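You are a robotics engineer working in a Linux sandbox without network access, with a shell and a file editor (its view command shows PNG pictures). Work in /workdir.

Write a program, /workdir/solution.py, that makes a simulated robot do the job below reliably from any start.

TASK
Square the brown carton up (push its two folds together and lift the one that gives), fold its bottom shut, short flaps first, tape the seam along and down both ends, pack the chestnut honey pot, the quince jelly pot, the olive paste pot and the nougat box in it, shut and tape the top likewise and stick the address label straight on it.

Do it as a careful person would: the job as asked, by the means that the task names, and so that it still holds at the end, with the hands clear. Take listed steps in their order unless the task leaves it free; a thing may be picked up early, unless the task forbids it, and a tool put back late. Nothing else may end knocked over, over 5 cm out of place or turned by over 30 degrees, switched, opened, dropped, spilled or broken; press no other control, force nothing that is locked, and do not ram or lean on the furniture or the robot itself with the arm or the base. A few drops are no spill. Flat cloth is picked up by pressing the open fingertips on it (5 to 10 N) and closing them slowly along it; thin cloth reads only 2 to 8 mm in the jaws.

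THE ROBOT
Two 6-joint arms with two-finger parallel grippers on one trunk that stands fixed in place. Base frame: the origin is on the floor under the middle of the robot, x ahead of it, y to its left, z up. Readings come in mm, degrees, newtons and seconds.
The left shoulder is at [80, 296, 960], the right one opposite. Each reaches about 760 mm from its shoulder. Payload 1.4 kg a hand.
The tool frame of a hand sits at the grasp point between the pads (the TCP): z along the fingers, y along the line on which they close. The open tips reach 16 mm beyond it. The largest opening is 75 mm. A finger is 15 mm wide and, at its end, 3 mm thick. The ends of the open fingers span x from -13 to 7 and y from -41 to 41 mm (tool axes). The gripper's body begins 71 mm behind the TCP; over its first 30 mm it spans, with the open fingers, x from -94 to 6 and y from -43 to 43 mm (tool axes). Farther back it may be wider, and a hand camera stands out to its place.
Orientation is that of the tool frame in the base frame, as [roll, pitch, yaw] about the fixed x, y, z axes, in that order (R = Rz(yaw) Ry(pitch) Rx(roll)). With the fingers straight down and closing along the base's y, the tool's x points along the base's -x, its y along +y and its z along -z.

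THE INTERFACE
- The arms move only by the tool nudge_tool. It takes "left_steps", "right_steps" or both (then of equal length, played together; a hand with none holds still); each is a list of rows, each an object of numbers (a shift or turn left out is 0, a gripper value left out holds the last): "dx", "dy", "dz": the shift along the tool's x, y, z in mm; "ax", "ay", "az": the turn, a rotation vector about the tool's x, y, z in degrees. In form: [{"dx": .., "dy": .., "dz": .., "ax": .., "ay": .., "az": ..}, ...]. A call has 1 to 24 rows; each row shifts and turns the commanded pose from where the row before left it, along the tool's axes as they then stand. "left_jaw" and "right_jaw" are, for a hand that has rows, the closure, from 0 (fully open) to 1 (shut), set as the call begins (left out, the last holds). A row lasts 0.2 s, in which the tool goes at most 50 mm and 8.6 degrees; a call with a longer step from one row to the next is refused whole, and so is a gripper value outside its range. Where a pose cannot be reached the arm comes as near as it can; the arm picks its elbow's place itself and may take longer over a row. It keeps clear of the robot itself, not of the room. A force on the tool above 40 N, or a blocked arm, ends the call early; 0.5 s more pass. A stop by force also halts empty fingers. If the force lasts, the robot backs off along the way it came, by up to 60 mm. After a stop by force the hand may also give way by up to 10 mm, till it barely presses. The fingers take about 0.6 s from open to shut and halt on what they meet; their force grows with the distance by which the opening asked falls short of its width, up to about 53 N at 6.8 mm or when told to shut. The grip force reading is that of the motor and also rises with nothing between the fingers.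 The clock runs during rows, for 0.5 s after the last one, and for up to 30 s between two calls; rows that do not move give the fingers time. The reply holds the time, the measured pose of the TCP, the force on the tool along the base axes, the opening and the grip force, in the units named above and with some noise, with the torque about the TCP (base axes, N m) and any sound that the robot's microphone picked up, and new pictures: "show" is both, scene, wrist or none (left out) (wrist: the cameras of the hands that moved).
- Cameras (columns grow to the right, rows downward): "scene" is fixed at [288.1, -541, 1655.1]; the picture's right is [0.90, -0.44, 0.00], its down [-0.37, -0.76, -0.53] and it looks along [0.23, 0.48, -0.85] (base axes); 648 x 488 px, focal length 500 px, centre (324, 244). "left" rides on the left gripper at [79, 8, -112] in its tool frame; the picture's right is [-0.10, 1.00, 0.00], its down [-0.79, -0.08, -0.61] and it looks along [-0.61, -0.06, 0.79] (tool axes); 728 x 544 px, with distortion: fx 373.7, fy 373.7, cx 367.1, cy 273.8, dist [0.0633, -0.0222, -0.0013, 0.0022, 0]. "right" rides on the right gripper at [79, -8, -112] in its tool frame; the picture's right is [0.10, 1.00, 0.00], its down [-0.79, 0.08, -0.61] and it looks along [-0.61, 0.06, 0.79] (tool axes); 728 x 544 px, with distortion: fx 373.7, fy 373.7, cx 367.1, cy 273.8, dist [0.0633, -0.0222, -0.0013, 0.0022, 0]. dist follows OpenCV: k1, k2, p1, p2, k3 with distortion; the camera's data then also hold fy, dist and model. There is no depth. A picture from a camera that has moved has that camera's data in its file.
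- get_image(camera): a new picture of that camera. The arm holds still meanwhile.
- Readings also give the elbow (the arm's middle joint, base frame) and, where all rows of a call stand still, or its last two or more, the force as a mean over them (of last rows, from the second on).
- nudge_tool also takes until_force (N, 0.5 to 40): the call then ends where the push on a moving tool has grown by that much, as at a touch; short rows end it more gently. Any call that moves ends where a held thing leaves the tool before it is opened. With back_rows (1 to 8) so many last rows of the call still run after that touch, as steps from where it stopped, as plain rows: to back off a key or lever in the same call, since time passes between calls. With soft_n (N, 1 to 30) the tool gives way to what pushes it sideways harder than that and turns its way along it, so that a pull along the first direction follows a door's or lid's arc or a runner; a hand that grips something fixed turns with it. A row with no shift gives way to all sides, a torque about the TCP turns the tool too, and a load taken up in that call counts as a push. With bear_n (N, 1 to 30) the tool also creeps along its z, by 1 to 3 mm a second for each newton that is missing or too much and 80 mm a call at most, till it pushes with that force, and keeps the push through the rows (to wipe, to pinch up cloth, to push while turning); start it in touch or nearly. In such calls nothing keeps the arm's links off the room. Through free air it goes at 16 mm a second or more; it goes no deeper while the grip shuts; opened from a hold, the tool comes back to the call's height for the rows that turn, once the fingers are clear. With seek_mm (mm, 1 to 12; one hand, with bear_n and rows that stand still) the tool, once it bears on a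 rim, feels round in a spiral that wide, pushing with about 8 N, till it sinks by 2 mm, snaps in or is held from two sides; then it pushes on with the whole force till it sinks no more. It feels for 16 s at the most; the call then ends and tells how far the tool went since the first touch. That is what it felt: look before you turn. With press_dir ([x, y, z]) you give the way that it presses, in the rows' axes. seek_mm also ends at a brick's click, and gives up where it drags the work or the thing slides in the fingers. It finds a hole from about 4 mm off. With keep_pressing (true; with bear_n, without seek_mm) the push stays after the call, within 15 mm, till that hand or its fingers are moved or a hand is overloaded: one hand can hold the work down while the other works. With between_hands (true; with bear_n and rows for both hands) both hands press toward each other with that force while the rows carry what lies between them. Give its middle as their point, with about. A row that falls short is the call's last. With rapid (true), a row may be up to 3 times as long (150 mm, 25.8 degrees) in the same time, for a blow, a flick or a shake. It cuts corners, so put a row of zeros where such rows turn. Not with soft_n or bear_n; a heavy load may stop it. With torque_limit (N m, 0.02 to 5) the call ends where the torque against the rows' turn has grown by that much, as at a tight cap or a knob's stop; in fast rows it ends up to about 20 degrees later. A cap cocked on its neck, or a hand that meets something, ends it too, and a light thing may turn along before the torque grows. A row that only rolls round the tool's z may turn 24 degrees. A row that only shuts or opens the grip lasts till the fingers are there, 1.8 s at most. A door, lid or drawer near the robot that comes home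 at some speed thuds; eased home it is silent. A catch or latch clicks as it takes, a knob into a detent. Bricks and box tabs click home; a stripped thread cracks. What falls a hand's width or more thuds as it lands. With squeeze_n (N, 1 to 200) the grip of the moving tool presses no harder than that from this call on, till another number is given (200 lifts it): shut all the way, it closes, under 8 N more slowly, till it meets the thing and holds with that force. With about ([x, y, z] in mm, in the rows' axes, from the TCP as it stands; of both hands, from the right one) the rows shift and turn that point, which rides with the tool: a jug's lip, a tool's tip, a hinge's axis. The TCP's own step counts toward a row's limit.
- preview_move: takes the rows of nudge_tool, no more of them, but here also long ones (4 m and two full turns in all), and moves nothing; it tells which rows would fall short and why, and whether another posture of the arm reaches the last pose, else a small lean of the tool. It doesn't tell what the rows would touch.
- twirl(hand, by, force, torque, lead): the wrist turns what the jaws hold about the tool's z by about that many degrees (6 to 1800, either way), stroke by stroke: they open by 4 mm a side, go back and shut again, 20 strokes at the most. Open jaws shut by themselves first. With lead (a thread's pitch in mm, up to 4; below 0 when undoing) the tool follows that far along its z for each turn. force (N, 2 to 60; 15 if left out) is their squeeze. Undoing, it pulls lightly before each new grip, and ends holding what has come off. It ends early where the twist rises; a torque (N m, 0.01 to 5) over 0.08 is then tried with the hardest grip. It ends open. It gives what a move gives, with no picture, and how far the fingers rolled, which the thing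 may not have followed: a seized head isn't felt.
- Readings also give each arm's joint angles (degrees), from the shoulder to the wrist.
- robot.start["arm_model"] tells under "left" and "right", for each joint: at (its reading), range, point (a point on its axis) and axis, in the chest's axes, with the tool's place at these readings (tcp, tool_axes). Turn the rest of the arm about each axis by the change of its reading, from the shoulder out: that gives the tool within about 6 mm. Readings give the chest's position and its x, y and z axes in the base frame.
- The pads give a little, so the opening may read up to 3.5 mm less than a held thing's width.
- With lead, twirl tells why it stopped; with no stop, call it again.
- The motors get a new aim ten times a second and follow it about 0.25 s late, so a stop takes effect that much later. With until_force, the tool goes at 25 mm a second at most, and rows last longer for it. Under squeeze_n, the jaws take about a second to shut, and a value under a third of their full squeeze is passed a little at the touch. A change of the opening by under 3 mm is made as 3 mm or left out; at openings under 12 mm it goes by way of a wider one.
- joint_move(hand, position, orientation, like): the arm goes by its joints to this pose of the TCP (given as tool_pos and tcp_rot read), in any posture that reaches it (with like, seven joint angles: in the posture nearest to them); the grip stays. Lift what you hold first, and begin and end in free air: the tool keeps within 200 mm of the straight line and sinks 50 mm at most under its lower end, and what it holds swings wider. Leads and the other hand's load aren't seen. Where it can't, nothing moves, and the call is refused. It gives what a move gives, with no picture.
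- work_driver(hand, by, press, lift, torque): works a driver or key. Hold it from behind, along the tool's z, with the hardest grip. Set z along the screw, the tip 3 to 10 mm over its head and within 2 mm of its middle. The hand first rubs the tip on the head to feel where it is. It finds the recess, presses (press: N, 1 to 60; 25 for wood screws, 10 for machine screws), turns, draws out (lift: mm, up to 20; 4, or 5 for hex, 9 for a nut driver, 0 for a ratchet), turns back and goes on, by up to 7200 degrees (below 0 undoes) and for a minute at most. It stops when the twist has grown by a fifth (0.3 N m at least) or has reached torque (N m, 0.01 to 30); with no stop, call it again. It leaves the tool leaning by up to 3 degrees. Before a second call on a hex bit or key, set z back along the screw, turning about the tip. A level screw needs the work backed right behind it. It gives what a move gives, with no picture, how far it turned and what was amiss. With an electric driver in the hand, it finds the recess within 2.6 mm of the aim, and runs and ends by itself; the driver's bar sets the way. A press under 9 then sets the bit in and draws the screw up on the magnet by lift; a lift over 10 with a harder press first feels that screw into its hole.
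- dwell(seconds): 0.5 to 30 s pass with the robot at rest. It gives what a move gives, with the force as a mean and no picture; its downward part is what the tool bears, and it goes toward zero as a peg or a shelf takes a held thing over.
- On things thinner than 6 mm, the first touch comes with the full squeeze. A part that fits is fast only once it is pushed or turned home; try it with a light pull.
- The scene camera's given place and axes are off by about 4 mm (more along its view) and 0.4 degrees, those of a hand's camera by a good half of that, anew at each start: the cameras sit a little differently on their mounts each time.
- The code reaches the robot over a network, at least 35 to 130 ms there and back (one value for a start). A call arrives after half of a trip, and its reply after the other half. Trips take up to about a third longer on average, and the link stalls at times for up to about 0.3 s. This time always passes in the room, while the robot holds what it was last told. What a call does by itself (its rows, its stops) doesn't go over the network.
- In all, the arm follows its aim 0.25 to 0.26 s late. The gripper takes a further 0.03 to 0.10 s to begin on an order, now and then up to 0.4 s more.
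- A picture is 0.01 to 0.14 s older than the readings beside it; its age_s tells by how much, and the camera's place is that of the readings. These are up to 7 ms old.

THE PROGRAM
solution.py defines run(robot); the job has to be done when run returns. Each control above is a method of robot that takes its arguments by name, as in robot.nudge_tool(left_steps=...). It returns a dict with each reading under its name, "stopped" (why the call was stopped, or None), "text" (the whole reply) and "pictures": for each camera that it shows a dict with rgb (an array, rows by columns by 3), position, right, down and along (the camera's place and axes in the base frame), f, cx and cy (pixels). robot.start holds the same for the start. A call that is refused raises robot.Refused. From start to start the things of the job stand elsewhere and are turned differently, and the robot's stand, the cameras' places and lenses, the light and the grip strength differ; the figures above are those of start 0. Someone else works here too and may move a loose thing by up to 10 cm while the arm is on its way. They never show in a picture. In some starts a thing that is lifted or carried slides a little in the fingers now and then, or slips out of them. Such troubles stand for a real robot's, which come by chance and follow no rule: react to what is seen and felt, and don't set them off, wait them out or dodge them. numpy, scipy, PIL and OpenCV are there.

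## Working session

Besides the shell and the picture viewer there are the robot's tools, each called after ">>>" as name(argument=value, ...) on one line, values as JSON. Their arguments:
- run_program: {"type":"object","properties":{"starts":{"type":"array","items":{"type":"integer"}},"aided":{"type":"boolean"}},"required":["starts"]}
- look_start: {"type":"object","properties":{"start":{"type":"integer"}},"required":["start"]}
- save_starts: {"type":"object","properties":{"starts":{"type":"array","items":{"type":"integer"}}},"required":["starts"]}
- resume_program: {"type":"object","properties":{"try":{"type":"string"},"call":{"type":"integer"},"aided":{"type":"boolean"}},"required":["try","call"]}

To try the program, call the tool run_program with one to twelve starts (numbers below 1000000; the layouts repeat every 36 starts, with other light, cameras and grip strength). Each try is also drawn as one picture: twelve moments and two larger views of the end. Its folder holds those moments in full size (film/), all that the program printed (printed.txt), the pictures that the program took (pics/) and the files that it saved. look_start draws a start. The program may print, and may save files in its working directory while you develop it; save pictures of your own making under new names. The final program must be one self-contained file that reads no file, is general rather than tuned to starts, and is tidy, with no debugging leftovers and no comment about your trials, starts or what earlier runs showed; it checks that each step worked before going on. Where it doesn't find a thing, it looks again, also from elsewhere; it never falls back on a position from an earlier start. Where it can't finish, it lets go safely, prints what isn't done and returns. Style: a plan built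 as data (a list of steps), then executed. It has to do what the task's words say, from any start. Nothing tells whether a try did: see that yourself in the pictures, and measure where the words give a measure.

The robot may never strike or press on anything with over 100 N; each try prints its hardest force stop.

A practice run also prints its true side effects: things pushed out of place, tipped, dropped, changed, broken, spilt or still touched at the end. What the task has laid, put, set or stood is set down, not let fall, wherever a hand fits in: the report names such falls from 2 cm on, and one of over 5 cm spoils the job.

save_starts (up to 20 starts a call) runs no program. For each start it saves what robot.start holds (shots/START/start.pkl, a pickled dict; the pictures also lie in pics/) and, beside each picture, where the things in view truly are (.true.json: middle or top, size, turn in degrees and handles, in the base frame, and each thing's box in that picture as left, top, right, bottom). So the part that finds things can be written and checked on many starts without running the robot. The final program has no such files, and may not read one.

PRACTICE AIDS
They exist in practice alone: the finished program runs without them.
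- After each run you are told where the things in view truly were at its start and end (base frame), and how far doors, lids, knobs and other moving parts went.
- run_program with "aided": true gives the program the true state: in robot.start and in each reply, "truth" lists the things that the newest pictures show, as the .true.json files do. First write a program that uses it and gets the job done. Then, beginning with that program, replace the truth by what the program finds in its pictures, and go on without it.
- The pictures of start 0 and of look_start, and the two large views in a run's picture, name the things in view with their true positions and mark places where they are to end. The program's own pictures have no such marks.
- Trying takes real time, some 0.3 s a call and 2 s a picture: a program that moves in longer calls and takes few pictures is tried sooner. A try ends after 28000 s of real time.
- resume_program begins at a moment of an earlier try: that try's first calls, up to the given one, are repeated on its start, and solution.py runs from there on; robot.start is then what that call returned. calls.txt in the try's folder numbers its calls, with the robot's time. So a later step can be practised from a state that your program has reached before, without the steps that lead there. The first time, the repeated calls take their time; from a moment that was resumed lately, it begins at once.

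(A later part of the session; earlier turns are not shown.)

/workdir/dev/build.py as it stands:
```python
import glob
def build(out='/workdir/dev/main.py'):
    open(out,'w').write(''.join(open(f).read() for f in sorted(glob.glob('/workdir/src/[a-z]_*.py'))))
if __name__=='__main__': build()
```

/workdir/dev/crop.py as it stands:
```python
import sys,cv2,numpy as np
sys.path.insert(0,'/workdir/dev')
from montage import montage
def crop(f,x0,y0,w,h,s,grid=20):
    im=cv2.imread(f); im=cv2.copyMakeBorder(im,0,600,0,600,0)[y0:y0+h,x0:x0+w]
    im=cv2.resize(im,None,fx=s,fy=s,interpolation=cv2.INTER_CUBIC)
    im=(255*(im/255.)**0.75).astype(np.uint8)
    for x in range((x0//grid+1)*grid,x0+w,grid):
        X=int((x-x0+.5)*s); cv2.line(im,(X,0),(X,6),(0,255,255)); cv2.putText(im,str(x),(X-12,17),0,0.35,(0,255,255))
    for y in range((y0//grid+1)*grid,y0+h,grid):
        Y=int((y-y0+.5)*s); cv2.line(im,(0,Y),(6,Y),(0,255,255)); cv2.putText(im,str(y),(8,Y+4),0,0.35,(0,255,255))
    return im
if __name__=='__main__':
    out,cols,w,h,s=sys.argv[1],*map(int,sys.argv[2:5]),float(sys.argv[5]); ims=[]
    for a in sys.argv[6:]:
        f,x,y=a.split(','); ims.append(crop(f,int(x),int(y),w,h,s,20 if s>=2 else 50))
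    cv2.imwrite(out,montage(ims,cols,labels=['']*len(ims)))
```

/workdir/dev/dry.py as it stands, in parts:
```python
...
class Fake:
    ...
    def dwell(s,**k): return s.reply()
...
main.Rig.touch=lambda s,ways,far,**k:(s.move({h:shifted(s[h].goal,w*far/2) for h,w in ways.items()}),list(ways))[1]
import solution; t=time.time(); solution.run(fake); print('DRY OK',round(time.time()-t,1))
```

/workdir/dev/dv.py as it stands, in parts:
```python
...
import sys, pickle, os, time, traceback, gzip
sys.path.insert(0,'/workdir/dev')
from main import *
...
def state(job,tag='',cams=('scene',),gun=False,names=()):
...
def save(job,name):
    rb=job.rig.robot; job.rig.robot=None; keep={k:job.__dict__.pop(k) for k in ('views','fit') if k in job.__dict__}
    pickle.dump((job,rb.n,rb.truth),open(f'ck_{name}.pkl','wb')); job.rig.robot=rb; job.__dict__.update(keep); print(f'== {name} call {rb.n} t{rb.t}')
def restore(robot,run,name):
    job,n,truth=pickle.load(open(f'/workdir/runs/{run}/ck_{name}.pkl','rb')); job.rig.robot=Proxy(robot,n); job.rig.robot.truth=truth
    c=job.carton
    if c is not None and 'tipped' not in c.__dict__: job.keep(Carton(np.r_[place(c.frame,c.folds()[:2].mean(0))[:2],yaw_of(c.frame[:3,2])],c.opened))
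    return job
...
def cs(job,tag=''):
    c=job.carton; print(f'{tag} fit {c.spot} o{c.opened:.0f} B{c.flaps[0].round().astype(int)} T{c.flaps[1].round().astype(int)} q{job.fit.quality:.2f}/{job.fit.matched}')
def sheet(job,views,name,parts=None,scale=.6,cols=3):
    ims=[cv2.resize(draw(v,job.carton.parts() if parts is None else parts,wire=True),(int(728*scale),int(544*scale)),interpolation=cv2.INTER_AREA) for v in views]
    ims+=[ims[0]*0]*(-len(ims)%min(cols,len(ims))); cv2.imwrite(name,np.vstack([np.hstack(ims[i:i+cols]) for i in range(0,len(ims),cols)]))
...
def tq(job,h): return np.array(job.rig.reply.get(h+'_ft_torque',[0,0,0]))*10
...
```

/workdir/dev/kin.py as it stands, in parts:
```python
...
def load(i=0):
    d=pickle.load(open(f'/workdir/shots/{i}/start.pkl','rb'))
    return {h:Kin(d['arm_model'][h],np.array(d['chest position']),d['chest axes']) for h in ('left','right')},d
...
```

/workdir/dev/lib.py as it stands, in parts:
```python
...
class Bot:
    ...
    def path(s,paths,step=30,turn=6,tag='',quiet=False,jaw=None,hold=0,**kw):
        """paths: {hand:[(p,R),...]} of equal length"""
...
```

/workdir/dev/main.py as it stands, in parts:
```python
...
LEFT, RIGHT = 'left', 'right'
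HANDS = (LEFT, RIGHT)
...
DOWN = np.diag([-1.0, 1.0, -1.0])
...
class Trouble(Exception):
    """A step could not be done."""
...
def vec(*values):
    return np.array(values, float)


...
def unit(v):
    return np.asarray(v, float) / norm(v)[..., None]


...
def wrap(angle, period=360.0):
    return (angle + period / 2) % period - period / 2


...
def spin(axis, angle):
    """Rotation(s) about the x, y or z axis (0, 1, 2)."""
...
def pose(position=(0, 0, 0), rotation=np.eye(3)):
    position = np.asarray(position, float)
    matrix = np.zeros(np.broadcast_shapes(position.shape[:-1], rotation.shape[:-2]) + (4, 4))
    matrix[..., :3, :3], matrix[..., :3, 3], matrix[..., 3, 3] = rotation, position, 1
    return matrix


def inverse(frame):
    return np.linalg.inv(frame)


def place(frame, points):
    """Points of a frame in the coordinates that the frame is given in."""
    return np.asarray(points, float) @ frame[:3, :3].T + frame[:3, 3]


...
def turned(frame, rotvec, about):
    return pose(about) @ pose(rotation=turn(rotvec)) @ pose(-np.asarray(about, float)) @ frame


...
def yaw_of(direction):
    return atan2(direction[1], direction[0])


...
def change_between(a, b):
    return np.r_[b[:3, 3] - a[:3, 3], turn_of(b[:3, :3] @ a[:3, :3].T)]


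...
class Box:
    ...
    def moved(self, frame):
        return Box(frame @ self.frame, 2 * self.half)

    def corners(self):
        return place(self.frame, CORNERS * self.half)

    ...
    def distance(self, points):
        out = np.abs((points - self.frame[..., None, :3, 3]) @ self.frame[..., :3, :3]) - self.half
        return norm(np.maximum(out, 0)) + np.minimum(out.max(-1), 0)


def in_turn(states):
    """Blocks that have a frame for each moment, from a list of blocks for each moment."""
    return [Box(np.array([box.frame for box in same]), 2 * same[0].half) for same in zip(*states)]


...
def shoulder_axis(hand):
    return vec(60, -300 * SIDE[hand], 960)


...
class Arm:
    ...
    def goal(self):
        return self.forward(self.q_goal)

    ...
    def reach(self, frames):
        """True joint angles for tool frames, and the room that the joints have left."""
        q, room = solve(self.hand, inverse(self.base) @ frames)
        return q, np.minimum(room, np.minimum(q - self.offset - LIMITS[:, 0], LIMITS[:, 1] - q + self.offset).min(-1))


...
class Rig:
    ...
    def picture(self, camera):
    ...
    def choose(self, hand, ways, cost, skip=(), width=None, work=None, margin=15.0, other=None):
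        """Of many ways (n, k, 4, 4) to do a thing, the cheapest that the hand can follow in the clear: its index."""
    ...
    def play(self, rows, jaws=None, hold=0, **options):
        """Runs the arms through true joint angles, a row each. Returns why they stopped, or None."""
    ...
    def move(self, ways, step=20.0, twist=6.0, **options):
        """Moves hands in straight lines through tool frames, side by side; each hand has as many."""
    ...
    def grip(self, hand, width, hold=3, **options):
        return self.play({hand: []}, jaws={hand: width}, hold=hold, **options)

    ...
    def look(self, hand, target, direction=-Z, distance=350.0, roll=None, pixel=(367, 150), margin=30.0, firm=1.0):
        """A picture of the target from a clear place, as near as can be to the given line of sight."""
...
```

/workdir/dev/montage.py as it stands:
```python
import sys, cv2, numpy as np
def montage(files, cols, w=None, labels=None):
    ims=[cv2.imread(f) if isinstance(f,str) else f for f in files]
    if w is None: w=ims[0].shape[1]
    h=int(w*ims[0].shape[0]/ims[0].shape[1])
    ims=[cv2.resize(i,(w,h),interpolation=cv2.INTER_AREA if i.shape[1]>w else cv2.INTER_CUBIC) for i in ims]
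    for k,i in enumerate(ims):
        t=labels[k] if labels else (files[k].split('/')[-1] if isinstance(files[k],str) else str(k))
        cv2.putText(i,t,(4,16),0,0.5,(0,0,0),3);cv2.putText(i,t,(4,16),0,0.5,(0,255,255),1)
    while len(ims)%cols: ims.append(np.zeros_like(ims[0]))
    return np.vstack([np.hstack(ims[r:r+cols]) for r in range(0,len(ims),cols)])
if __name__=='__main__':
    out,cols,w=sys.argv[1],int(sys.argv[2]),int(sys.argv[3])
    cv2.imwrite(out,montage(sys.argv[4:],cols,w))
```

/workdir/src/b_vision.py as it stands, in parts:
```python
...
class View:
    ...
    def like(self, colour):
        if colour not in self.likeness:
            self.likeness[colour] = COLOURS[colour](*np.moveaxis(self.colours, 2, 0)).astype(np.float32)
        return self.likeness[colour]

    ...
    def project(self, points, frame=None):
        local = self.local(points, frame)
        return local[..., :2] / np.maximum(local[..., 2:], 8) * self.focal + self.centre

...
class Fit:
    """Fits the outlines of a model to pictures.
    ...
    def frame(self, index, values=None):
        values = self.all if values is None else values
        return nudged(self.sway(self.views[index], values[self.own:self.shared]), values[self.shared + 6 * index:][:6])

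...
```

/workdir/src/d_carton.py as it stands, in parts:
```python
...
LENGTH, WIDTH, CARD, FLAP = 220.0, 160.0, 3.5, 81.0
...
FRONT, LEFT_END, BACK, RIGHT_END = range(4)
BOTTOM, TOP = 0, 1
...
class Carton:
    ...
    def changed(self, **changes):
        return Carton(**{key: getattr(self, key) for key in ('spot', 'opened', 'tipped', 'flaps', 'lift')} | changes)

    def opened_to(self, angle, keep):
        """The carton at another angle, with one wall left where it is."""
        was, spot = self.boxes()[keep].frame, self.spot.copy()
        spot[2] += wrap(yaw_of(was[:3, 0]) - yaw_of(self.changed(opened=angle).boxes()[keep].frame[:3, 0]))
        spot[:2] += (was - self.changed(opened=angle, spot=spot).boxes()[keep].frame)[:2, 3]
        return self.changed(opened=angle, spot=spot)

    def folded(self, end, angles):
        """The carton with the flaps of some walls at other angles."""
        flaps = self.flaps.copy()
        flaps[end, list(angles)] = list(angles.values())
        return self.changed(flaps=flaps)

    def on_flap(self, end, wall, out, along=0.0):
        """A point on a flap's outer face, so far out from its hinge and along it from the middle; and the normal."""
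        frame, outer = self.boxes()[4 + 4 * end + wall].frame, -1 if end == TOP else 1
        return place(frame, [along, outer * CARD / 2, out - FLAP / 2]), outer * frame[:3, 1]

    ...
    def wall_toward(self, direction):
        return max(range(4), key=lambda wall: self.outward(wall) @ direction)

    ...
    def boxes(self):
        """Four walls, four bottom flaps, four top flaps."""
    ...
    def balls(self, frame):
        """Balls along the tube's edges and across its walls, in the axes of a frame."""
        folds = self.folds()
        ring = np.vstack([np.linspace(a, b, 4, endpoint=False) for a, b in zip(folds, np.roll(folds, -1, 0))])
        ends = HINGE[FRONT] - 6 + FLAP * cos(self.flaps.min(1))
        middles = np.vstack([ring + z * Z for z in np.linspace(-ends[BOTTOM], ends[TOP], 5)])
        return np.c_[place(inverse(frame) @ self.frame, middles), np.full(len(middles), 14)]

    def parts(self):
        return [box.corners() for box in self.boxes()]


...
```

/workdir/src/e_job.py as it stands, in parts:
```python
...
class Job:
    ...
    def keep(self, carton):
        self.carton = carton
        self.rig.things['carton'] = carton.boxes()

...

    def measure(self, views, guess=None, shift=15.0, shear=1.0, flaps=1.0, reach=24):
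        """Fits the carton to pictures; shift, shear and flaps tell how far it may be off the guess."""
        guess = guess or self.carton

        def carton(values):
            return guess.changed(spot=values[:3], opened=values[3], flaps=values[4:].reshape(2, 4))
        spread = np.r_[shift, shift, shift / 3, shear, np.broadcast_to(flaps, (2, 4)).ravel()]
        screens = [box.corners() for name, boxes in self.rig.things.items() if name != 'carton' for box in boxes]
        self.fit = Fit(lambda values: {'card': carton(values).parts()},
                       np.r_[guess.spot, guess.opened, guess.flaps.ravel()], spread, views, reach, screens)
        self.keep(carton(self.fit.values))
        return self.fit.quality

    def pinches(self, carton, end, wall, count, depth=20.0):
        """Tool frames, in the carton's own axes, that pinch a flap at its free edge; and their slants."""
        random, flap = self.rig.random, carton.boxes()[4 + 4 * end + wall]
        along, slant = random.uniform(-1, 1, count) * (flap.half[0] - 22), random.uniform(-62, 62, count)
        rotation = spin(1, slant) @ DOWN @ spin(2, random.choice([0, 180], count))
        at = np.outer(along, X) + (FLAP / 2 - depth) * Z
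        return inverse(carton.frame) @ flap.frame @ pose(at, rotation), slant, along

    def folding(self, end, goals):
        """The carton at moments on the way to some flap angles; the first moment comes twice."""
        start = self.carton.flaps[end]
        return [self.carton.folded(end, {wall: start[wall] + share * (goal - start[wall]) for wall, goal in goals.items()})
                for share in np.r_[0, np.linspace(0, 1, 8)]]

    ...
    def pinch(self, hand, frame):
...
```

>>> resume_program(try="039_start5", call=175, aided=true)

```text
start 5: the program ran to its end; ended at 300 s after 23 calls; force stops 0; side effects: none; picture: runs/047_start5/film.png
truly, at the start (base frame, mm): brown carton middle [368.0, -72.0, 722.0], turned -85.0 degrees; chestnut honey pot middle [424.0, 147.0, 753.0], turned -100.0 degrees; brown carton inside top [324.0, -76.0, 803.0], turned -85.0 degrees; quince jelly pot middle [435.0, 317.0, 753.0], turned -91.0 degrees; olive paste pot middle [496.0, 233.0, 753.0], turned 62.0 degrees; nougat box middle [328.0, 273.0, 755.0], turned -130.0 degrees; address label middle [591.0, 113.0, 795.0], turned -116.0 degrees; brown carton left bottom flap middle [279.0, -49.0, 728.0], turned to 0.0 degrees (shut 90.0, open 0.0); brown carton front bottom flap middle [277.0, -79.0, 722.0], turned to 0.0 degrees (shut 90.0, open 0.0); brown carton left wall middle [366.0, -42.0, 728.0], turned to 2.0 degrees (shut 90.0, open 0.0); brown carton left top flap middle [453.0, -35.0, 728.0], turned to 0.0 degrees (shut 90.0, open 0.0); brown carton back bottom flap middle [290.0, -239.0, 731.0], turned to 0.0 degrees (shut 90.0, open 0.0); brown carton front top flap middle [459.0, -65.0, 722.0], turned to 0.0 degrees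 (shut 90.0, open 0.0); brown carton back wall middle [381.0, -232.0, 731.0], turned to 178.0 degrees (shut 90.0, open 0.0); brown carton right bottom flap middle [296.0, -269.0, 725.0], turned to -0.0 degrees (shut 90.0, open 0.0); brown carton right wall middle [383.0, -262.0, 725.0], turned to 2.0 degrees (shut 90.0, open 0.0)
truly, at the end (base frame, mm): brown carton middle [503.0, -95.0, 851.0], turned 121.0 degrees; chestnut honey pot middle [423.0, 150.0, 753.0], turned -101.0 degrees; brown carton inside top [432.0, -137.0, 894.0], turned 121.0 degrees; quince jelly pot middle [435.0, 317.0, 753.0], turned -91.0 degrees; olive paste pot middle [496.0, 233.0, 753.0], turned 62.0 degrees; nougat box middle [328.0, 273.0, 755.0], turned -130.0 degrees; address label middle [601.0, 128.0, 795.0], turned -119.0 degrees; brown carton back bottom flap middle [345.0, -147.0, 938.0], turned to -1.1 degrees (shut 90.0, open 0.0); brown carton left bottom flap middle [476.0, -203.0, 934.0], turned to 21.9 degrees (shut 90.0, open 0.0); brown carton front bottom flap middle [503.0, -95.0, 943.0], turned to -3.0 degrees (shut 90.0, open 0.0); brown carton left wall middle [482.0, -216.0, 849.0], turned to 76.6 degrees (shut 90.0, open 0.0); brown carton back wall middle [348.0, -145.0, 847.0], turned to 103.4 degrees (shut 90.0, open 0.0); brown carton right bottom flap middle [368.0, -27.0, 937.0], turned to 3.8 degrees (shut 90.0, open 0.0); brown carton right wall middle [369.0, -24.0, 849.0], turned to 76.6 degrees (shut 90.0, open 0.0); brown carton left top flap middle [482.0, -207.0, 763.0], turned to 11.2 degrees (shut 90.0, open 0.0); brown carton back top flap middle [337.0, -151.0, 758.0], turned to -21.8 degrees (shut 90.0, open 0.0)
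truly, parts that move: brown carton left bottom flap turns from 90 (shut) to 0 (open) degrees: 0 at the start, -1.7 to 42.2 on the way, 21.9 at the end; brown carton front bottom flap turns from 90 (shut) to 0 (open) degrees: 0 at the start, -6 to 1.3 on the way, -3 at the end; brown carton left wall turns from 90 (shut) to 0 (open) degrees: 2 at the start, 2 to 80.5 on the way, 76.6 at the end; brown carton left top flap turns from 90 (shut) to 0 (open) degrees: 0 at the start, 0 to 11.2 on the way, 11.2 at the end; brown carton back bottom flap turns from 90 (shut) to 0 (open) degrees: 0 at the start, -9.3 to 0.4 on the way, -1.1 at the end; brown carton front top flap turns from 90 (shut) to 0 (open) degrees: 0 at the start, -2 to 0 on the way, -1 at the end; brown carton back wall turns from 90 (shut) to 0 (open) degrees: 178 at the start, 99.5 to 178 on the way, 103.4 at the end; brown carton right bottom flap turns from 90 (shut) to 0 (open) degrees: -0 at the start, -0 to 3.9 on the way, 3.8 at the end
(array([ 10. , -10.1, 137.9,  -7.3,  84.8,  -3.1]), np.float64(37.1383984162519)) [ 0.8  0.2 -0.5]
air #178 | bB-4 fB1 lB-2 rB4 C[503, -103, 886] y121 t88 lw74 bT-5 fT-1 lT9
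set #180 | bB-3 fB1 lB-1 rB4 C[502, -101, 853] y125 t90 lw71 fT-1 lT9
== set call 180 t274.4
10 [ 1.4 -2.4  5.7] [ 4.5 11.2  2.9] [-1.8 -6.1 -2.7 -3.2  0.2 -0.3] #182 | bB-2 fB0 lB5 rB4 C[500, -91, 857] y128 t91 lw68 fT-1 lT9
20 [-1.7 -2.3  4. ] [6.  9.2 1.1] [-4.1 -7.3 -6.6 -3.9  1.5  0.1] #184 | bB-2 fB-3 lB14 rB4 C[505, -89, 863] y128 t93 lw67 fT-2 lT9
30 [-1. -6. 20.] [15.3 36.9  9.7] [-10.4 -19.9 -19.6 -10.5   3.8  -1. ] #186 | bB-1 fB-4 lB14 rB4 C[517, -69, 880] y130 t97 lw65 fT-2 lT9
40 [-2.8 -2.5 18.5] [16.2 34.7  8.4] [ -6.5 -25.8  -8.6 -11.5   2.   -2.3] #188 | bB0 fB-6 lB17 rB4 C[513, -50, 873] y129 t103 lw62 fT-2 lT9
48 [-0.5  0.2  4.3] [ 5.6  5.5 -1.3] [-3.4 -7.1 -1.6 -4.7  1.3 -0.4] #190 | bB-9 fB-6 lB42 rB4 C[523, -75, 857] y116 t94 lw80 bT-25 lT11
up #198 | bB-1 fB-3 lB22 rB4 C[503, -95, 851] y121 t92 lw77 bT-22 lT11
 fit [ 427.6 -133.1 -150.8] o81 B[ 0 26 -3  1] T[-1  5 -1  1] q0.62/56
== locked call 198 t300.0
```

```bash
cd /workdir; cat >> src/b_vision.py <<'EOF'


def table_moves(about, reach, step, turns=(0,)):
    """Ways in which a thing may have been shifted on the table and turned about a point; and how far."""
    steps = np.arange(-int(reach / step), int(reach / step) + 1) * step
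    x, y, yaw = np.reshape(np.meshgrid(steps, steps, turns), (3, -1))
    return pose(about + np.c_[x, y, 0 * x], spin(2, yaw)) @ pose(-about), np.hypot(x, y) + 2 * np.abs(yaw)


def match(views, marks, frames):
    """For each frame of a thing, how well its marks (colour, points, weight) show: 1 at best."""
    score = np.zeros(len(frames))
    for colour, points, weight in marks:
        points = np.asarray(points, float) @ np.swapaxes(frames[:, :3, :3], 1, 2) + frames[:, None, :3, 3]
        shown, seen = 0.0, 0.0
        for view in views:
            pixels = np.rint(view.project(points)).astype(int)
            column, row = (np.clip(pixels[..., k], 0, size - 1) for k, size in enumerate(view.hidden.shape[::-1]))
            sees = (view.hidden[row, column] == 0) & (column == pixels[..., 0]) & (row == pixels[..., 1])
            shown, seen = shown + (view.like(colour)[row, column] * sees).mean(1), seen + sees.mean(1)
        score += weight * (shown + 0.1) / (seen + 0.2)
    return score
EOF
python - <<'EOF'
s=open('/workdir/src/e_job.py').read()
a=s.index("    def measure("); b=s.index("    def pinches(")
s=s[:a]+'''    def screens(self, *skip):
        return [box.corners() for name, boxes in self.rig.things.items() if name not in skip for box in boxes]

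    def measure(self, views, guess, shear, flaps):
        """Fits the carton to pictures; shear and flaps tell how far its angles may be off the guess."""
        def carton(values):
            return guess.changed(spot=values[:3], opened=values[3], flaps=values[4:].reshape(2, 4))
        spread = np.r_[12, 12, 4, shear, np.broadcast_to(flaps, (2, 4)).ravel()]
        fit = Fit(lambda values: {'card': carton(values).parts()}, np.r_[guess.spot, guess.opened, guess.flaps.ravel()],
                  spread, views, 16, self.screens('carton'))
        return fit.quality * (fit.matched > 30), carton(fit.values), fit

    def find_carton(self, hands, shear=1.0, flaps=1.5, reach=110.0):
        """Looks at the carton, from more places if need be, and keeps where it is found."""
        rig, views = self.rig, [self.rig.picture('scene')]
        for attempt in range(4):
            middle = self.carton.frame[:3, 3]
            for hand in hands:
                sight = unit((middle - shoulder_axis(hand)) * (1, 1, 0)) @ spin(2, (0, 45, -45, 0)[attempt])
                views += filter(None, [rig.look(hand, middle, 0.7 * sight - Z, 400 + 40 * attempt, firm=0.5)])
            moves, far = table_moves(middle, reach, 10, range(-20, 21, 5))
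            found = []
            for opened in self.carton.opened + np.array([-1, 0, 1] if shear > 4 else [0]) * shear:
                guess = self.carton.changed(opened=opened)
                score = match(views, [('card', guess.rim(), 1)], moves) - far / 4000
                found.append(self.measure(views, guess.moved(moves[score.argmax()]), shear, flaps))
            quality, carton, self.fit = max(found, key=lambda one: one[0])
            self.views = views
            if quality > 0.7:
                return self.keep(carton)
        raise Trouble('the carton is not to be seen as it should be')

'''+s[b:]
open('/workdir/src/e_job.py','w').write(s)
s=open('/workdir/src/d_carton.py').read()
s=s.replace('''    def opened_to(self''','''    def moved(self, move):
        return self.changed(spot=np.r_[place(move, np.r_[self.spot[:2], 0])[:2], self.spot[2] + yaw_of(move[:3, 0])])

    def opened_to(self''')
s=s.replace('''    def parts(self):
''','''    def rim(self):
        """Points a little inside the edges of walls and flaps."""
        return np.vstack([place(box.frame, [(x, 0, z) for x in (-1, 0, 1) for z in (-1, 1)] * (box.half - 4))
                          for box in self.boxes()])

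    def flap(self, end, wall):
        return self.boxes()[4 + 4 * end + wall]

    def parts(self):
''')
s=s.replace("self.boxes()[4 + 4 * end + wall].frame, -1","self.flap(end, wall).frame, -1")
open('/workdir/src/d_carton.py','w').write(s)
s=open('/workdir/src/e_job.py').read()
a=s.index("    def pinches("); b=s.index("    def folding(")
s=s[:a]+'''    def pinches(self, states, end, wall, count=3000, depth=20.0):
        """Ways for a hand to pinch a flap at its free edge and go with it, beginning clear of it; and their cost."""
        random, flaps = self.rig.random, [state.flap(end, wall) for state in states]
        along, slant = random.uniform(-1, 1, count) * (flaps[0].half[0] - 22), random.uniform(-62, 62, count)
        rotation = spin(1, slant) @ DOWN @ spin(2, random.choice([0, 180], count))
        grips = pose(np.outer(along, X) + (FLAP / 2 - depth) * Z, rotation)
        ways = np.array([flap.frame for flap in flaps]) @ grips[:, None]
        ways[:, 0] = ways[:, 0] @ pose(-45 * Z)
        return ways, 0.1 * np.abs(slant)

'''+s[b:]
open('/workdir/src/e_job.py','w').write(s)
EOF
python dev/build.py
cat > solution.py <<'EOF'
import sys; sys.path.insert(0,'/workdir/dev')
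from dv import *
def run(robot):
    job=restore(robot,'047_start5','set'); rig=job.rig; wall=LEFT_END
    g=inverse(job.carton.flap(BOTTOM,wall).frame)@rig[RIGHT].goal
    job.find_carton([LEFT],shear=8,flaps=3,reach=30); cs(job); state(job); sheet(job,job.views,'a.png')
    c=job.carton; print('grip moved',change_between(c.flap(BOTTOM,wall).frame@g,rig[RIGHT].tool))
    sq=c.opened_to(90,wall); sq=sq.moved(turned(np.eye(4),Z*wrap(-148-sq.spot[2]),sq.frame[:3,3])); sq=sq.moved(pose(np.r_[vec(420,-120)-sq.frame[:2,3],0]))
    g=inverse(c.flap(BOTTOM,wall).frame)@rig[RIGHT].goal
    states=[c,c,sq]+[sq.folded(BOTTOM,{wall:a}) for a in (12,24,36,48)]
    WR=np.array([s.flap(BOTTOM,wall).frame@g for s in states]); qr=rig[RIGHT].reach(WR)[0]
    O=[job.pinches(states,BOTTOM,w) for w in (FRONT,BACK)]; O,cost=map(np.concatenate,zip(*O))
    k=rig.choose(LEFT,O,cost,('carton',),20,in_turn([s.boxes() for s in states]),other=qr); WL=O[k]; print(rig.chosen,k,WL[1,:3,3],WL[1,:3,2])
    job.pinch(LEFT,WL[1]); state(job,'pinched')
    for k in range(2,len(states)):
        rig.move({LEFT:WL[k],RIGHT:WR[k]},step=6,twist=3); print(k,rig[LEFT].force,rig[RIGHT].force,tq(job,RIGHT),end=''); state(job)
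    rig.robot.dwell(seconds=4); rig.move({RIGHT:WR[4]},step=6,twist=3)
    rig.play({LEFT:[],RIGHT:[]},jaws={LEFT:30,RIGHT:30},hold=4); rig.move({h:rig[h].goal@pose(-50*Z) for h in HANDS}); job.keep(states[4])
    job.find_carton([LEFT,RIGHT],shear=2,flaps=4); cs(job); state(job); save(job,'locked'); sheet(job,job.views,'b.png')
EOF
python dev/dry.py 2>&1 | tail -20 | cut -c1-300
```

```text
 fit [ 403.3 -167.6 -143. ] o66 B[0 0 0 1] T[ 0  0 -1  1] q1.00/100
grip moved [28.8 14.8  0.  -0.   0.   3. ]
[19.5 11.2 13.9] 601 [418.3 -63.4 963. ] [ 0.3 -0.4 -0.9]
2 [0 0 0] [0 0 0] [0 0 0]3 [0 0 0] [0 0 0] [0 0 0]4 [0 0 0] [0 0 0] [0 0 0]5 [0 0 0] [0 0 0] [0 0 0]6 [0 0 0] [0 0 0] [0 0 0] fit [ 350. -230. -163.] o90 B[ 0 24  0  1] T[ 0  0 -1  1] q1.00/100
== locked call 208 t0
DRY OK 1.0
```

```bash
cd /workdir; sed -i 's/^import solution;/main.match=dv.match=lambda views,marks,frames:np.ones(len(frames))\nimport solution;/' dev/dry.py; python dev/dry.py 2>&1 | tail -20 | cut -c1-300
```

```text
 fit [ 431.7 -138.7 -148. ] o66 B[0 0 0 1] T[ 0  0 -1  1] q1.00/100
grip moved [  6.5 -12.6   0.   -0.    0.    8. ]
[19.1 11.2 14. ] 869 [452.  -30.2 963. ] [ 0.2 -0.4 -0.9]
2 [0 0 0] [0 0 0] [0 0 0]3 [0 0 0] [0 0 0] [0 0 0]4 [0 0 0] [0 0 0] [0 0 0]5 [0 0 0] [0 0 0] [0 0 0]6 [0 0 0] [0 0 0] [0 0 0] fit [ 420. -120. -148.] o90 B[ 0 24  0  1] T[ 0  0 -1  1] q1.00/100
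== locked call 208 t0
DRY OK 0.9
```

>>> resume_program(try="047_start5", call=180, aided=true)

```text
start 5: the program crashed; ended at 335 s after 41 calls; force stops 0; side effects: none; picture: runs/048_start5/film.png
truly, at the start (base frame, mm): brown carton middle [368.0, -72.0, 722.0], turned -85.0 degrees; chestnut honey pot middle [424.0, 147.0, 753.0], turned -100.0 degrees; brown carton inside top [324.0, -76.0, 803.0], turned -85.0 degrees; quince jelly pot middle [435.0, 317.0, 753.0], turned -91.0 degrees; olive paste pot middle [496.0, 233.0, 753.0], turned 62.0 degrees; nougat box middle [328.0, 273.0, 755.0], turned -130.0 degrees; address label middle [591.0, 113.0, 795.0], turned -116.0 degrees; brown carton left bottom flap middle [279.0, -49.0, 728.0], turned to 0.0 degrees (shut 90.0, open 0.0); brown carton front bottom flap middle [277.0, -79.0, 722.0], turned to 0.0 degrees (shut 90.0, open 0.0); brown carton left wall middle [366.0, -42.0, 728.0], turned to 2.0 degrees (shut 90.0, open 0.0); brown carton left top flap middle [453.0, -35.0, 728.0], turned to 0.0 degrees (shut 90.0, open 0.0); brown carton back bottom flap middle [290.0, -239.0, 731.0], turned to 0.0 degrees (shut 90.0, open 0.0); brown carton front top flap middle [459.0, -65.0, 722.0], turned to 0.0 degrees (shut 90.0, open 0.0); brown carton back wall middle [381.0, -232.0, 731.0], turned to 178.0 degrees (shut 90.0, open 0.0); brown carton right bottom flap middle [296.0, -269.0, 725.0], turned to -0.0 degrees (shut 90.0, open 0.0); brown carton right wall middle [383.0, -262.0, 725.0], turned to 2.0 degrees (shut 90.0, open 0.0)
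truly, at the end (base frame, mm): brown carton middle [516.0, -77.0, 859.0], turned 116.0 degrees; chestnut honey pot middle [423.0, 150.0, 753.0], turned -101.0 degrees; brown carton inside top [437.0, -112.0, 891.0], turned 116.0 degrees; quince jelly pot middle [435.0, 317.0, 753.0], turned -91.0 degrees; olive paste pot middle [496.0, 233.0, 753.0], turned 62.0 degrees; nougat box middle [328.0, 273.0, 755.0], turned -130.0 degrees; address label middle [601.0, 128.0, 795.0], turned -119.0 degrees; brown carton back bottom flap middle [354.0, -145.0, 925.0], turned to -1.5 degrees (shut 90.0, open 0.0); brown carton right bottom flap middle [382.0, -12.0, 924.0], turned to 3.9 degrees (shut 90.0, open 0.0); brown carton left bottom flap middle [475.0, -207.0, 942.0], turned to 5.3 degrees (shut 90.0, open 0.0); brown carton back wall middle [370.0, -146.0, 835.0], turned to 91.2 degrees (shut 90.0, open 0.0); brown carton front bottom flap middle [502.0, -75.0, 949.0], turned to -0.9 degrees (shut 90.0, open 0.0); brown carton right wall middle [395.0, -11.0, 837.0], turned to 88.8 degrees (shut 90.0, open 0.0); brown carton left wall middle [491.0, -212.0, 857.0], turned to 88.8 degrees (shut 90.0, open 0.0); brown carton back top flap middle [353.0, -162.0, 758.0], turned to -55.5 degrees (shut 90.0, open 0.0); brown carton left top flap middle [502.0, -205.0, 771.0], turned to 12.2 degrees (shut 90.0, open 0.0)
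truly, parts that move: brown carton left bottom flap turns from 90 (shut) to 0 (open) degrees: 0 at the start, -5.5 to 14.9 on the way, 5.3 at the end; brown carton front bottom flap turns from 90 (shut) to 0 (open) degrees: 0 at the start, -12.8 to 1.3 on the way, -0.9 at the end; brown carton left wall turns from 90 (shut) to 0 (open) degrees: 2 at the start, 2 to 90.9 on the way, 88.8 at the end; brown carton left top flap turns from 90 (shut) to 0 (open) degrees: 0 at the start, 0 to 15.4 on the way, 12.2 at the end; brown carton back bottom flap turns from 90 (shut) to 0 (open) degrees: 0 at the start, -2.7 to 0.9 on the way, -1.5 at the end; brown carton front top flap turns from 90 (shut) to 0 (open) degrees: 0 at the start, -1 to 0.2 on the way, 0.2 at the end; brown carton back wall turns from 90 (shut) to 0 (open) degrees: 178 at the start, 89.1 to 178 on the way, 91.2 at the end; brown carton right bottom flap turns from 90 (shut) to 0 (open) degrees: -0 at the start, -0 to 3.9 on the way, 3.9 at the end
 fit [ 437.  -139.8 -150.6] o76 B[ 1  0 -2  3] T[ 1  7 -6  1] q0.91/115
 #184 | bB-1 fB1 lB0 rB4 C[511, -95, 851] y120 t90 lw76 bT-6 lT9
grip moved [-3.1  4.   0.4 -0.2  0.  -0. ]
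[15.6 11.2 14. ] 869 [465.  -30.7 963. ] [ 0.2 -0.4 -0.9]
pinched #190 | bB-1 fB1 lB0 rB4 C[511, -95, 851] y120 t90 lw76 fT0 lT9
2 [ 3.8 -4.   1.9] [-3.   2.2 -0.2] [-0.6  1.6 -2.1] #192 | bB-1 fB1 lB-0 rB4 C[493, -71, 852] y122 t90 lw88 fT0 lT9
3 [1.4 0.7 4.5] [ 4.3 -6.9 12.5] [ 5.4 26.7  4.3] #194 | bB-3 fB0 lB6 rB4 C[499, -71, 858] y122 t92 lw87 fT0 lT9
4 [1.9 1.3 9. ] [ 1.9 -9.8 22.9] [14.3 51.6  7.1] #196 | bB-1 fB-2 lB8 rB4 C[504, -64, 862] y121 t96 lw80 lT8 rT19
5 [-0.8  4.2  4.2] [-4.2 -3.2 17.4] [16.6 32.7 -3.6] #198 | bB-0 fB-6 lB8 rB4 C[518, -59, 868] y121 t103 lw76 lT15 rT45
6 [ 0.3  3.9 -4.6] [-1.9 -5.8 12.4] [20.  20.6  4. ] #200 | bB1 fB-12 lB8 rB4 C[530, -58, 873] y122 t109 lw72 lT12 rT65
Traceback (most recent call last):
  File "solution.py", line 19, in run
    job.find_carton([LEFT,RIGHT],shear=2,flaps=4); cs(job); state(job); save(job,'locked'); sheet(job,job.views,'b.png')
    ~~~~~~~~~~~~~~~^^^^^^^^^^^^^^^^^^^^^^^^^^^^^^
  File "/workdir/dev/main.py", line 1113, in find_carton
    raise Trouble('the carton is not to be seen as it should be')
main.Trouble: the carton is not to be seen as it should be
```

```bash
cd /workdir; cat > /tmp/s.py <<'EOF'
import sys; sys.path.insert(0,'/workdir/dev')
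from dv import *
job,n,_=pickle.load(open('/workdir/runs/047_start5/ck_set.pkl','rb')); rig=job.rig; c=job.carton; wall=LEFT_END
g=inverse(c.flap(BOTTOM,wall).frame)@rig[RIGHT].goal; print(g[:3,3],g[:3,2],g[:3,0])
for a in (0,6,12,24,36,48):
    s=c.opened_to(90,wall).folded(BOTTOM,{wall:a}); q=rig[RIGHT].reach(s.flap(BOTTOM,wall).frame@g)[0]; m,r=rig[RIGHT].balls(q,3)
    d=[(b.distance(m)-r)[:-20 if i==5 else None] for i,b in enumerate(s.boxes())]; i=int(np.argmin([x.min() for x in d])); print(a,'box',i,round(d[i].min()),'ball',d[i].argmin())
EOF
python /tmp/s.py; ls runs/048_start5/pics/*scene.png | tail -8; python dev/crop.py v/m.png 3 260 260 1.6 $(ls runs/048_start5/pics/*scene.png | sed -n '3p;5p;6p' | sed 's/$/,100,100/')
```

```text
[27.5 -0.  20.5] [-0.9 -0.  -0.5] [ 0.5  0.  -0.9]
0 box 6 2 ball 45
6 box 6 0 ball 45
12 box 6 -1 ball 45
24 box 6 -4 ball 45
36 box 6 -12 ball 18
48 box 6 -12 ball 18
runs/048_start5/pics/229_scene.png
runs/048_start5/pics/235_scene.png
runs/048_start5/pics/237_scene.png
runs/048_start5/pics/239_scene.png
runs/048_start5/pics/241_scene.png
runs/048_start5/pics/243_scene.png
runs/048_start5/pics/245_scene.png
runs/048_start5/pics/250_scene.png
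```

View /workdir/v/m.png

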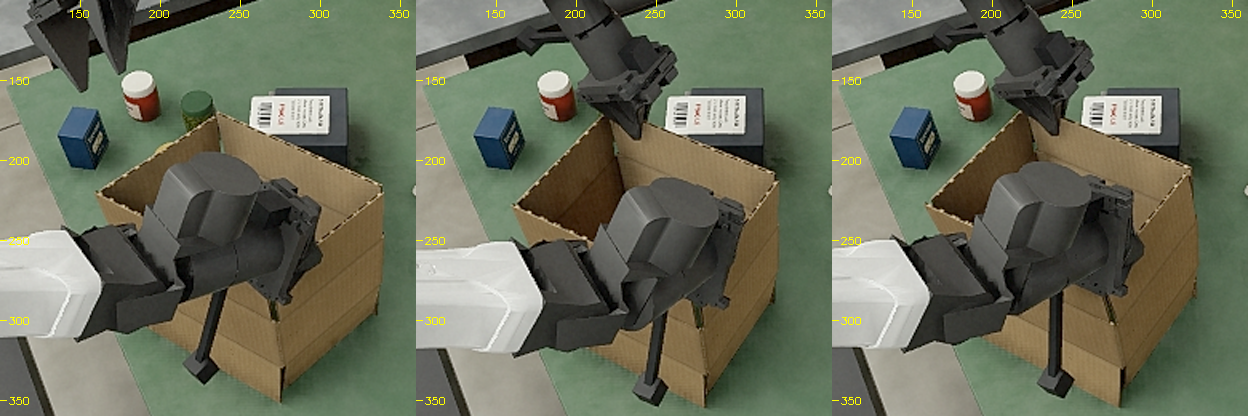

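```bash
cd /workdir; cat > solution.py <<'EOF'
import sys; sys.path.insert(0,'/workdir/dev')
from dv import *
def run(robot):
    job=restore(robot,'047_start5','set'); rig=job.rig; h=RIGHT
    rig.grip(h,30,hold=4); rig.move({h:rig[h].goal@pose(-50*Z)})
    job.find_carton([RIGHT],shear=8,flaps=3,reach=30); cs(job); state(job); save(job,'standing')
    c=job.carton; wall=c.wall_toward(-Y); sq=c.opened_to(92,(wall+2)%4)
    states=[c,c,sq]+[sq.folded(BOTTOM,{wall:a}) for a in (12,24,36,48)]
    O,cost=job.pinches(states,BOTTOM,wall)
    k=rig.choose(h,O,cost,('carton',),20,in_turn([s.boxes() for s in states])); W=O[k]; print(rig.chosen,W[1,:3,3],W[1,:3,2])
    job.pinch(h,W[1]); state(job,'pinched')
    for k in range(2,len(states)):
        rig.move({h:W[k]},step=6,twist=3); print(k,rig[h].force,tq(job,h),end=''); state(job)
    rig.robot.dwell(seconds=4); rig.move({h:W[4]},step=6,twist=3)
    rig.grip(h,30,hold=4); rig.move({h:rig[h].goal@pose(-50*Z)}); job.keep(states[4])
    job.find_carton([RIGHT],shear=2,flaps=4); cs(job); state(job); save(job,'locked'); sheet(job,job.views,'b.png')
EOF
python dev/dry.py 2>&1 | tail -20 | cut -c1-300
```

```text
 fit [ 431.7 -138.7 -148. ] o66 B[0 0 0 1] T[ 0  0 -1  1] q1.00/100
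== standing call 186 t0
[14.7 11.2 12.9] [ 467.3 -206.5  959.5] [ 0.3  0.  -1. ]
2 [0 0 0] [0 0 0]3 [0 0 0] [0 0 0]4 [0 0 0] [0 0 0]5 [0 0 0] [0 0 0]6 [0 0 0] [0 0 0] fit [ 367.4 -124.4 -174. ] o92 B[ 0 24  0  1] T[ 0  0 -1  1] q1.00/100
== locked call 208 t0
DRY OK 0.7
```

>>> resume_program(try="047_start5", call=180, aided=true)

```text
start 5: the program ran to its end; ended at 316 s after 30 calls; force stops 0; side effects: none; picture: runs/049_start5/film.png
truly, at the start (base frame, mm): brown carton middle [368.0, -72.0, 722.0], turned -85.0 degrees; chestnut honey pot middle [424.0, 147.0, 753.0], turned -100.0 degrees; brown carton inside top [324.0, -76.0, 803.0], turned -85.0 degrees; quince jelly pot middle [435.0, 317.0, 753.0], turned -91.0 degrees; olive paste pot middle [496.0, 233.0, 753.0], turned 62.0 degrees; nougat box middle [328.0, 273.0, 755.0], turned -130.0 degrees; address label middle [591.0, 113.0, 795.0], turned -116.0 degrees; brown carton left bottom flap middle [279.0, -49.0, 728.0], turned to 0.0 degrees (shut 90.0, open 0.0); brown carton front bottom flap middle [277.0, -79.0, 722.0], turned to 0.0 degrees (shut 90.0, open 0.0); brown carton left wall middle [366.0, -42.0, 728.0], turned to 2.0 degrees (shut 90.0, open 0.0); brown carton left top flap middle [453.0, -35.0, 728.0], turned to 0.0 degrees (shut 90.0, open 0.0); brown carton back bottom flap middle [290.0, -239.0, 731.0], turned to 0.0 degrees (shut 90.0, open 0.0); brown carton front top flap middle [459.0, -65.0, 722.0], turned to 0.0 degrees (shut 90.0, open 0.0); brown carton back wall middle [381.0, -232.0, 731.0], turned to 178.0 degrees (shut 90.0, open 0.0); brown carton right bottom flap middle [296.0, -269.0, 725.0], turned to -0.0 degrees (shut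 90.0, open 0.0); brown carton right wall middle [383.0, -262.0, 725.0], turned to 2.0 degrees (shut 90.0, open 0.0)
truly, at the end (base frame, mm): brown carton middle [465.0, -120.0, 851.0], turned 108.0 degrees; chestnut honey pot middle [423.0, 150.0, 753.0], turned -101.0 degrees; brown carton inside top [387.0, -146.0, 896.0], turned 108.0 degrees; quince jelly pot middle [435.0, 317.0, 753.0], turned -91.0 degrees; olive paste pot middle [496.0, 233.0, 753.0], turned 62.0 degrees; nougat box middle [328.0, 273.0, 755.0], turned -130.0 degrees; address label middle [601.0, 128.0, 795.0], turned -119.0 degrees; brown carton back bottom flap middle [304.0, -155.0, 943.0], turned to -1.4 degrees (shut 90.0, open 0.0); brown carton right bottom flap middle [351.0, -34.0, 939.0], turned to 3.9 degrees (shut 90.0, open 0.0); brown carton left bottom flap middle [417.0, -228.0, 935.0], turned to 23.9 degrees (shut 90.0, open 0.0); brown carton back wall middle [305.0, -155.0, 851.0], turned to 96.5 degrees (shut 90.0, open 0.0); brown carton front bottom flap middle [466.0, -120.0, 943.0], turned to -1.5 degrees (shut 90.0, open 0.0); brown carton right wall middle [350.0, -31.0, 851.0], turned to 83.5 degrees (shut 90.0, open 0.0); brown carton left wall middle [420.0, -244.0, 851.0], turned to 83.5 degrees (shut 90.0, open 0.0); brown carton back top flap middle [303.0, -155.0, 760.0], turned to -2.9 degrees (shut 90.0, open 0.0); brown carton right top flap middle [350.0, -32.0, 764.0], turned to 0.7 degrees (shut 90.0, open 0.0)
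truly, parts that move: brown carton left bottom flap turns from 90 (shut) to 0 (open) degrees: 0 at the start, 0 to 45.6 on the way, 23.9 at the end; brown carton front bottom flap turns from 90 (shut) to 0 (open) degrees: 0 at the start, -3 to 1.3 on the way, -1.5 at the end; brown carton left wall turns from 90 (shut) to 0 (open) degrees: 2 at the start, 2 to 83.9 on the way, 83.5 at the end; brown carton left top flap turns from 90 (shut) to 0 (open) degrees: 0 at the start, 0 to 8.7 on the way, 8.7 at the end; brown carton back bottom flap turns from 90 (shut) to 0 (open) degrees: 0 at the start, -1.4 to 0 on the way, -1.4 at the end; brown carton front top flap turns from 90 (shut) to 0 (open) degrees: 0 at the start, 0 to 1.2 on the way, 1.2 at the end; brown carton back wall turns from 90 (shut) to 0 (open) degrees: 178 at the start, 96.1 to 178 on the way, 96.5 at the end; brown carton right bottom flap turns from 90 (shut) to 0 (open) degrees: -0 at the start, -0 to 3.9 on the way, 3.9 at the end
 fit [ 436.6 -141.7 -150.9] o73 B[0 1 0 1] T[ 0  4 -5  1] q0.85/70
 #186 | bB-1 fB1 lB0 rB4 C[511, -96, 851] y120 t90 lw76 bT-6 lT9
== standing call 186 t281.6
[14.9 11.2 12.5] [ 442.1 -226.8  959.5] [ 0.2  0.  -1. ]
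pinched #192 | bB-1 fB1 lB0 rB4 C[514, -99, 851] y118 t90 lw74 bT-5 lT9
2 [4.9 0.7 0.9] [ 0.1 -0.5 -0.6] #194 | bB-1 fB1 lB0 rB4 C[464, -119, 852] y110 t90 lw82 bT-2 lT9
3 [-0.9 -1.   0. ] [1.5 1.6 0.4] #196 | bB-1 fB1 lB9 rB4 C[460, -113, 853] y111 t90 lw82 bT-2 lT9
4 [ 0.3 -0.6  2.9] [2.6 1.7 1.1] #198 | bB-1 fB-0 lB21 rB4 C[459, -112, 852] y111 t90 lw83 bT-2 lT9
5 [-3.4 -1.8  1.1] [ 3.3 -0.4  1.9] #200 | bB-1 fB-2 lB33 rB4 C[461, -112, 851] y111 t90 lw82 bT-3 lT9
6 [-2.5 -1.3  2.5] [2.9 1.5 1.5] #202 | bB-1 fB-3 lB46 rB4 C[464, -112, 851] y110 t90 lw84 bT-3 fT1 lT9
 fit [ 383.9 -140.7 -161.6] o86 B[-1 25 -2  2] T[-1  7 -4  1] q0.87/72
 #210 | bB-1 fB-2 lB24 rB4 C[465, -120, 851] y108 t90 lw84 bT-3 rT1
== locked call 210 t315.1
```

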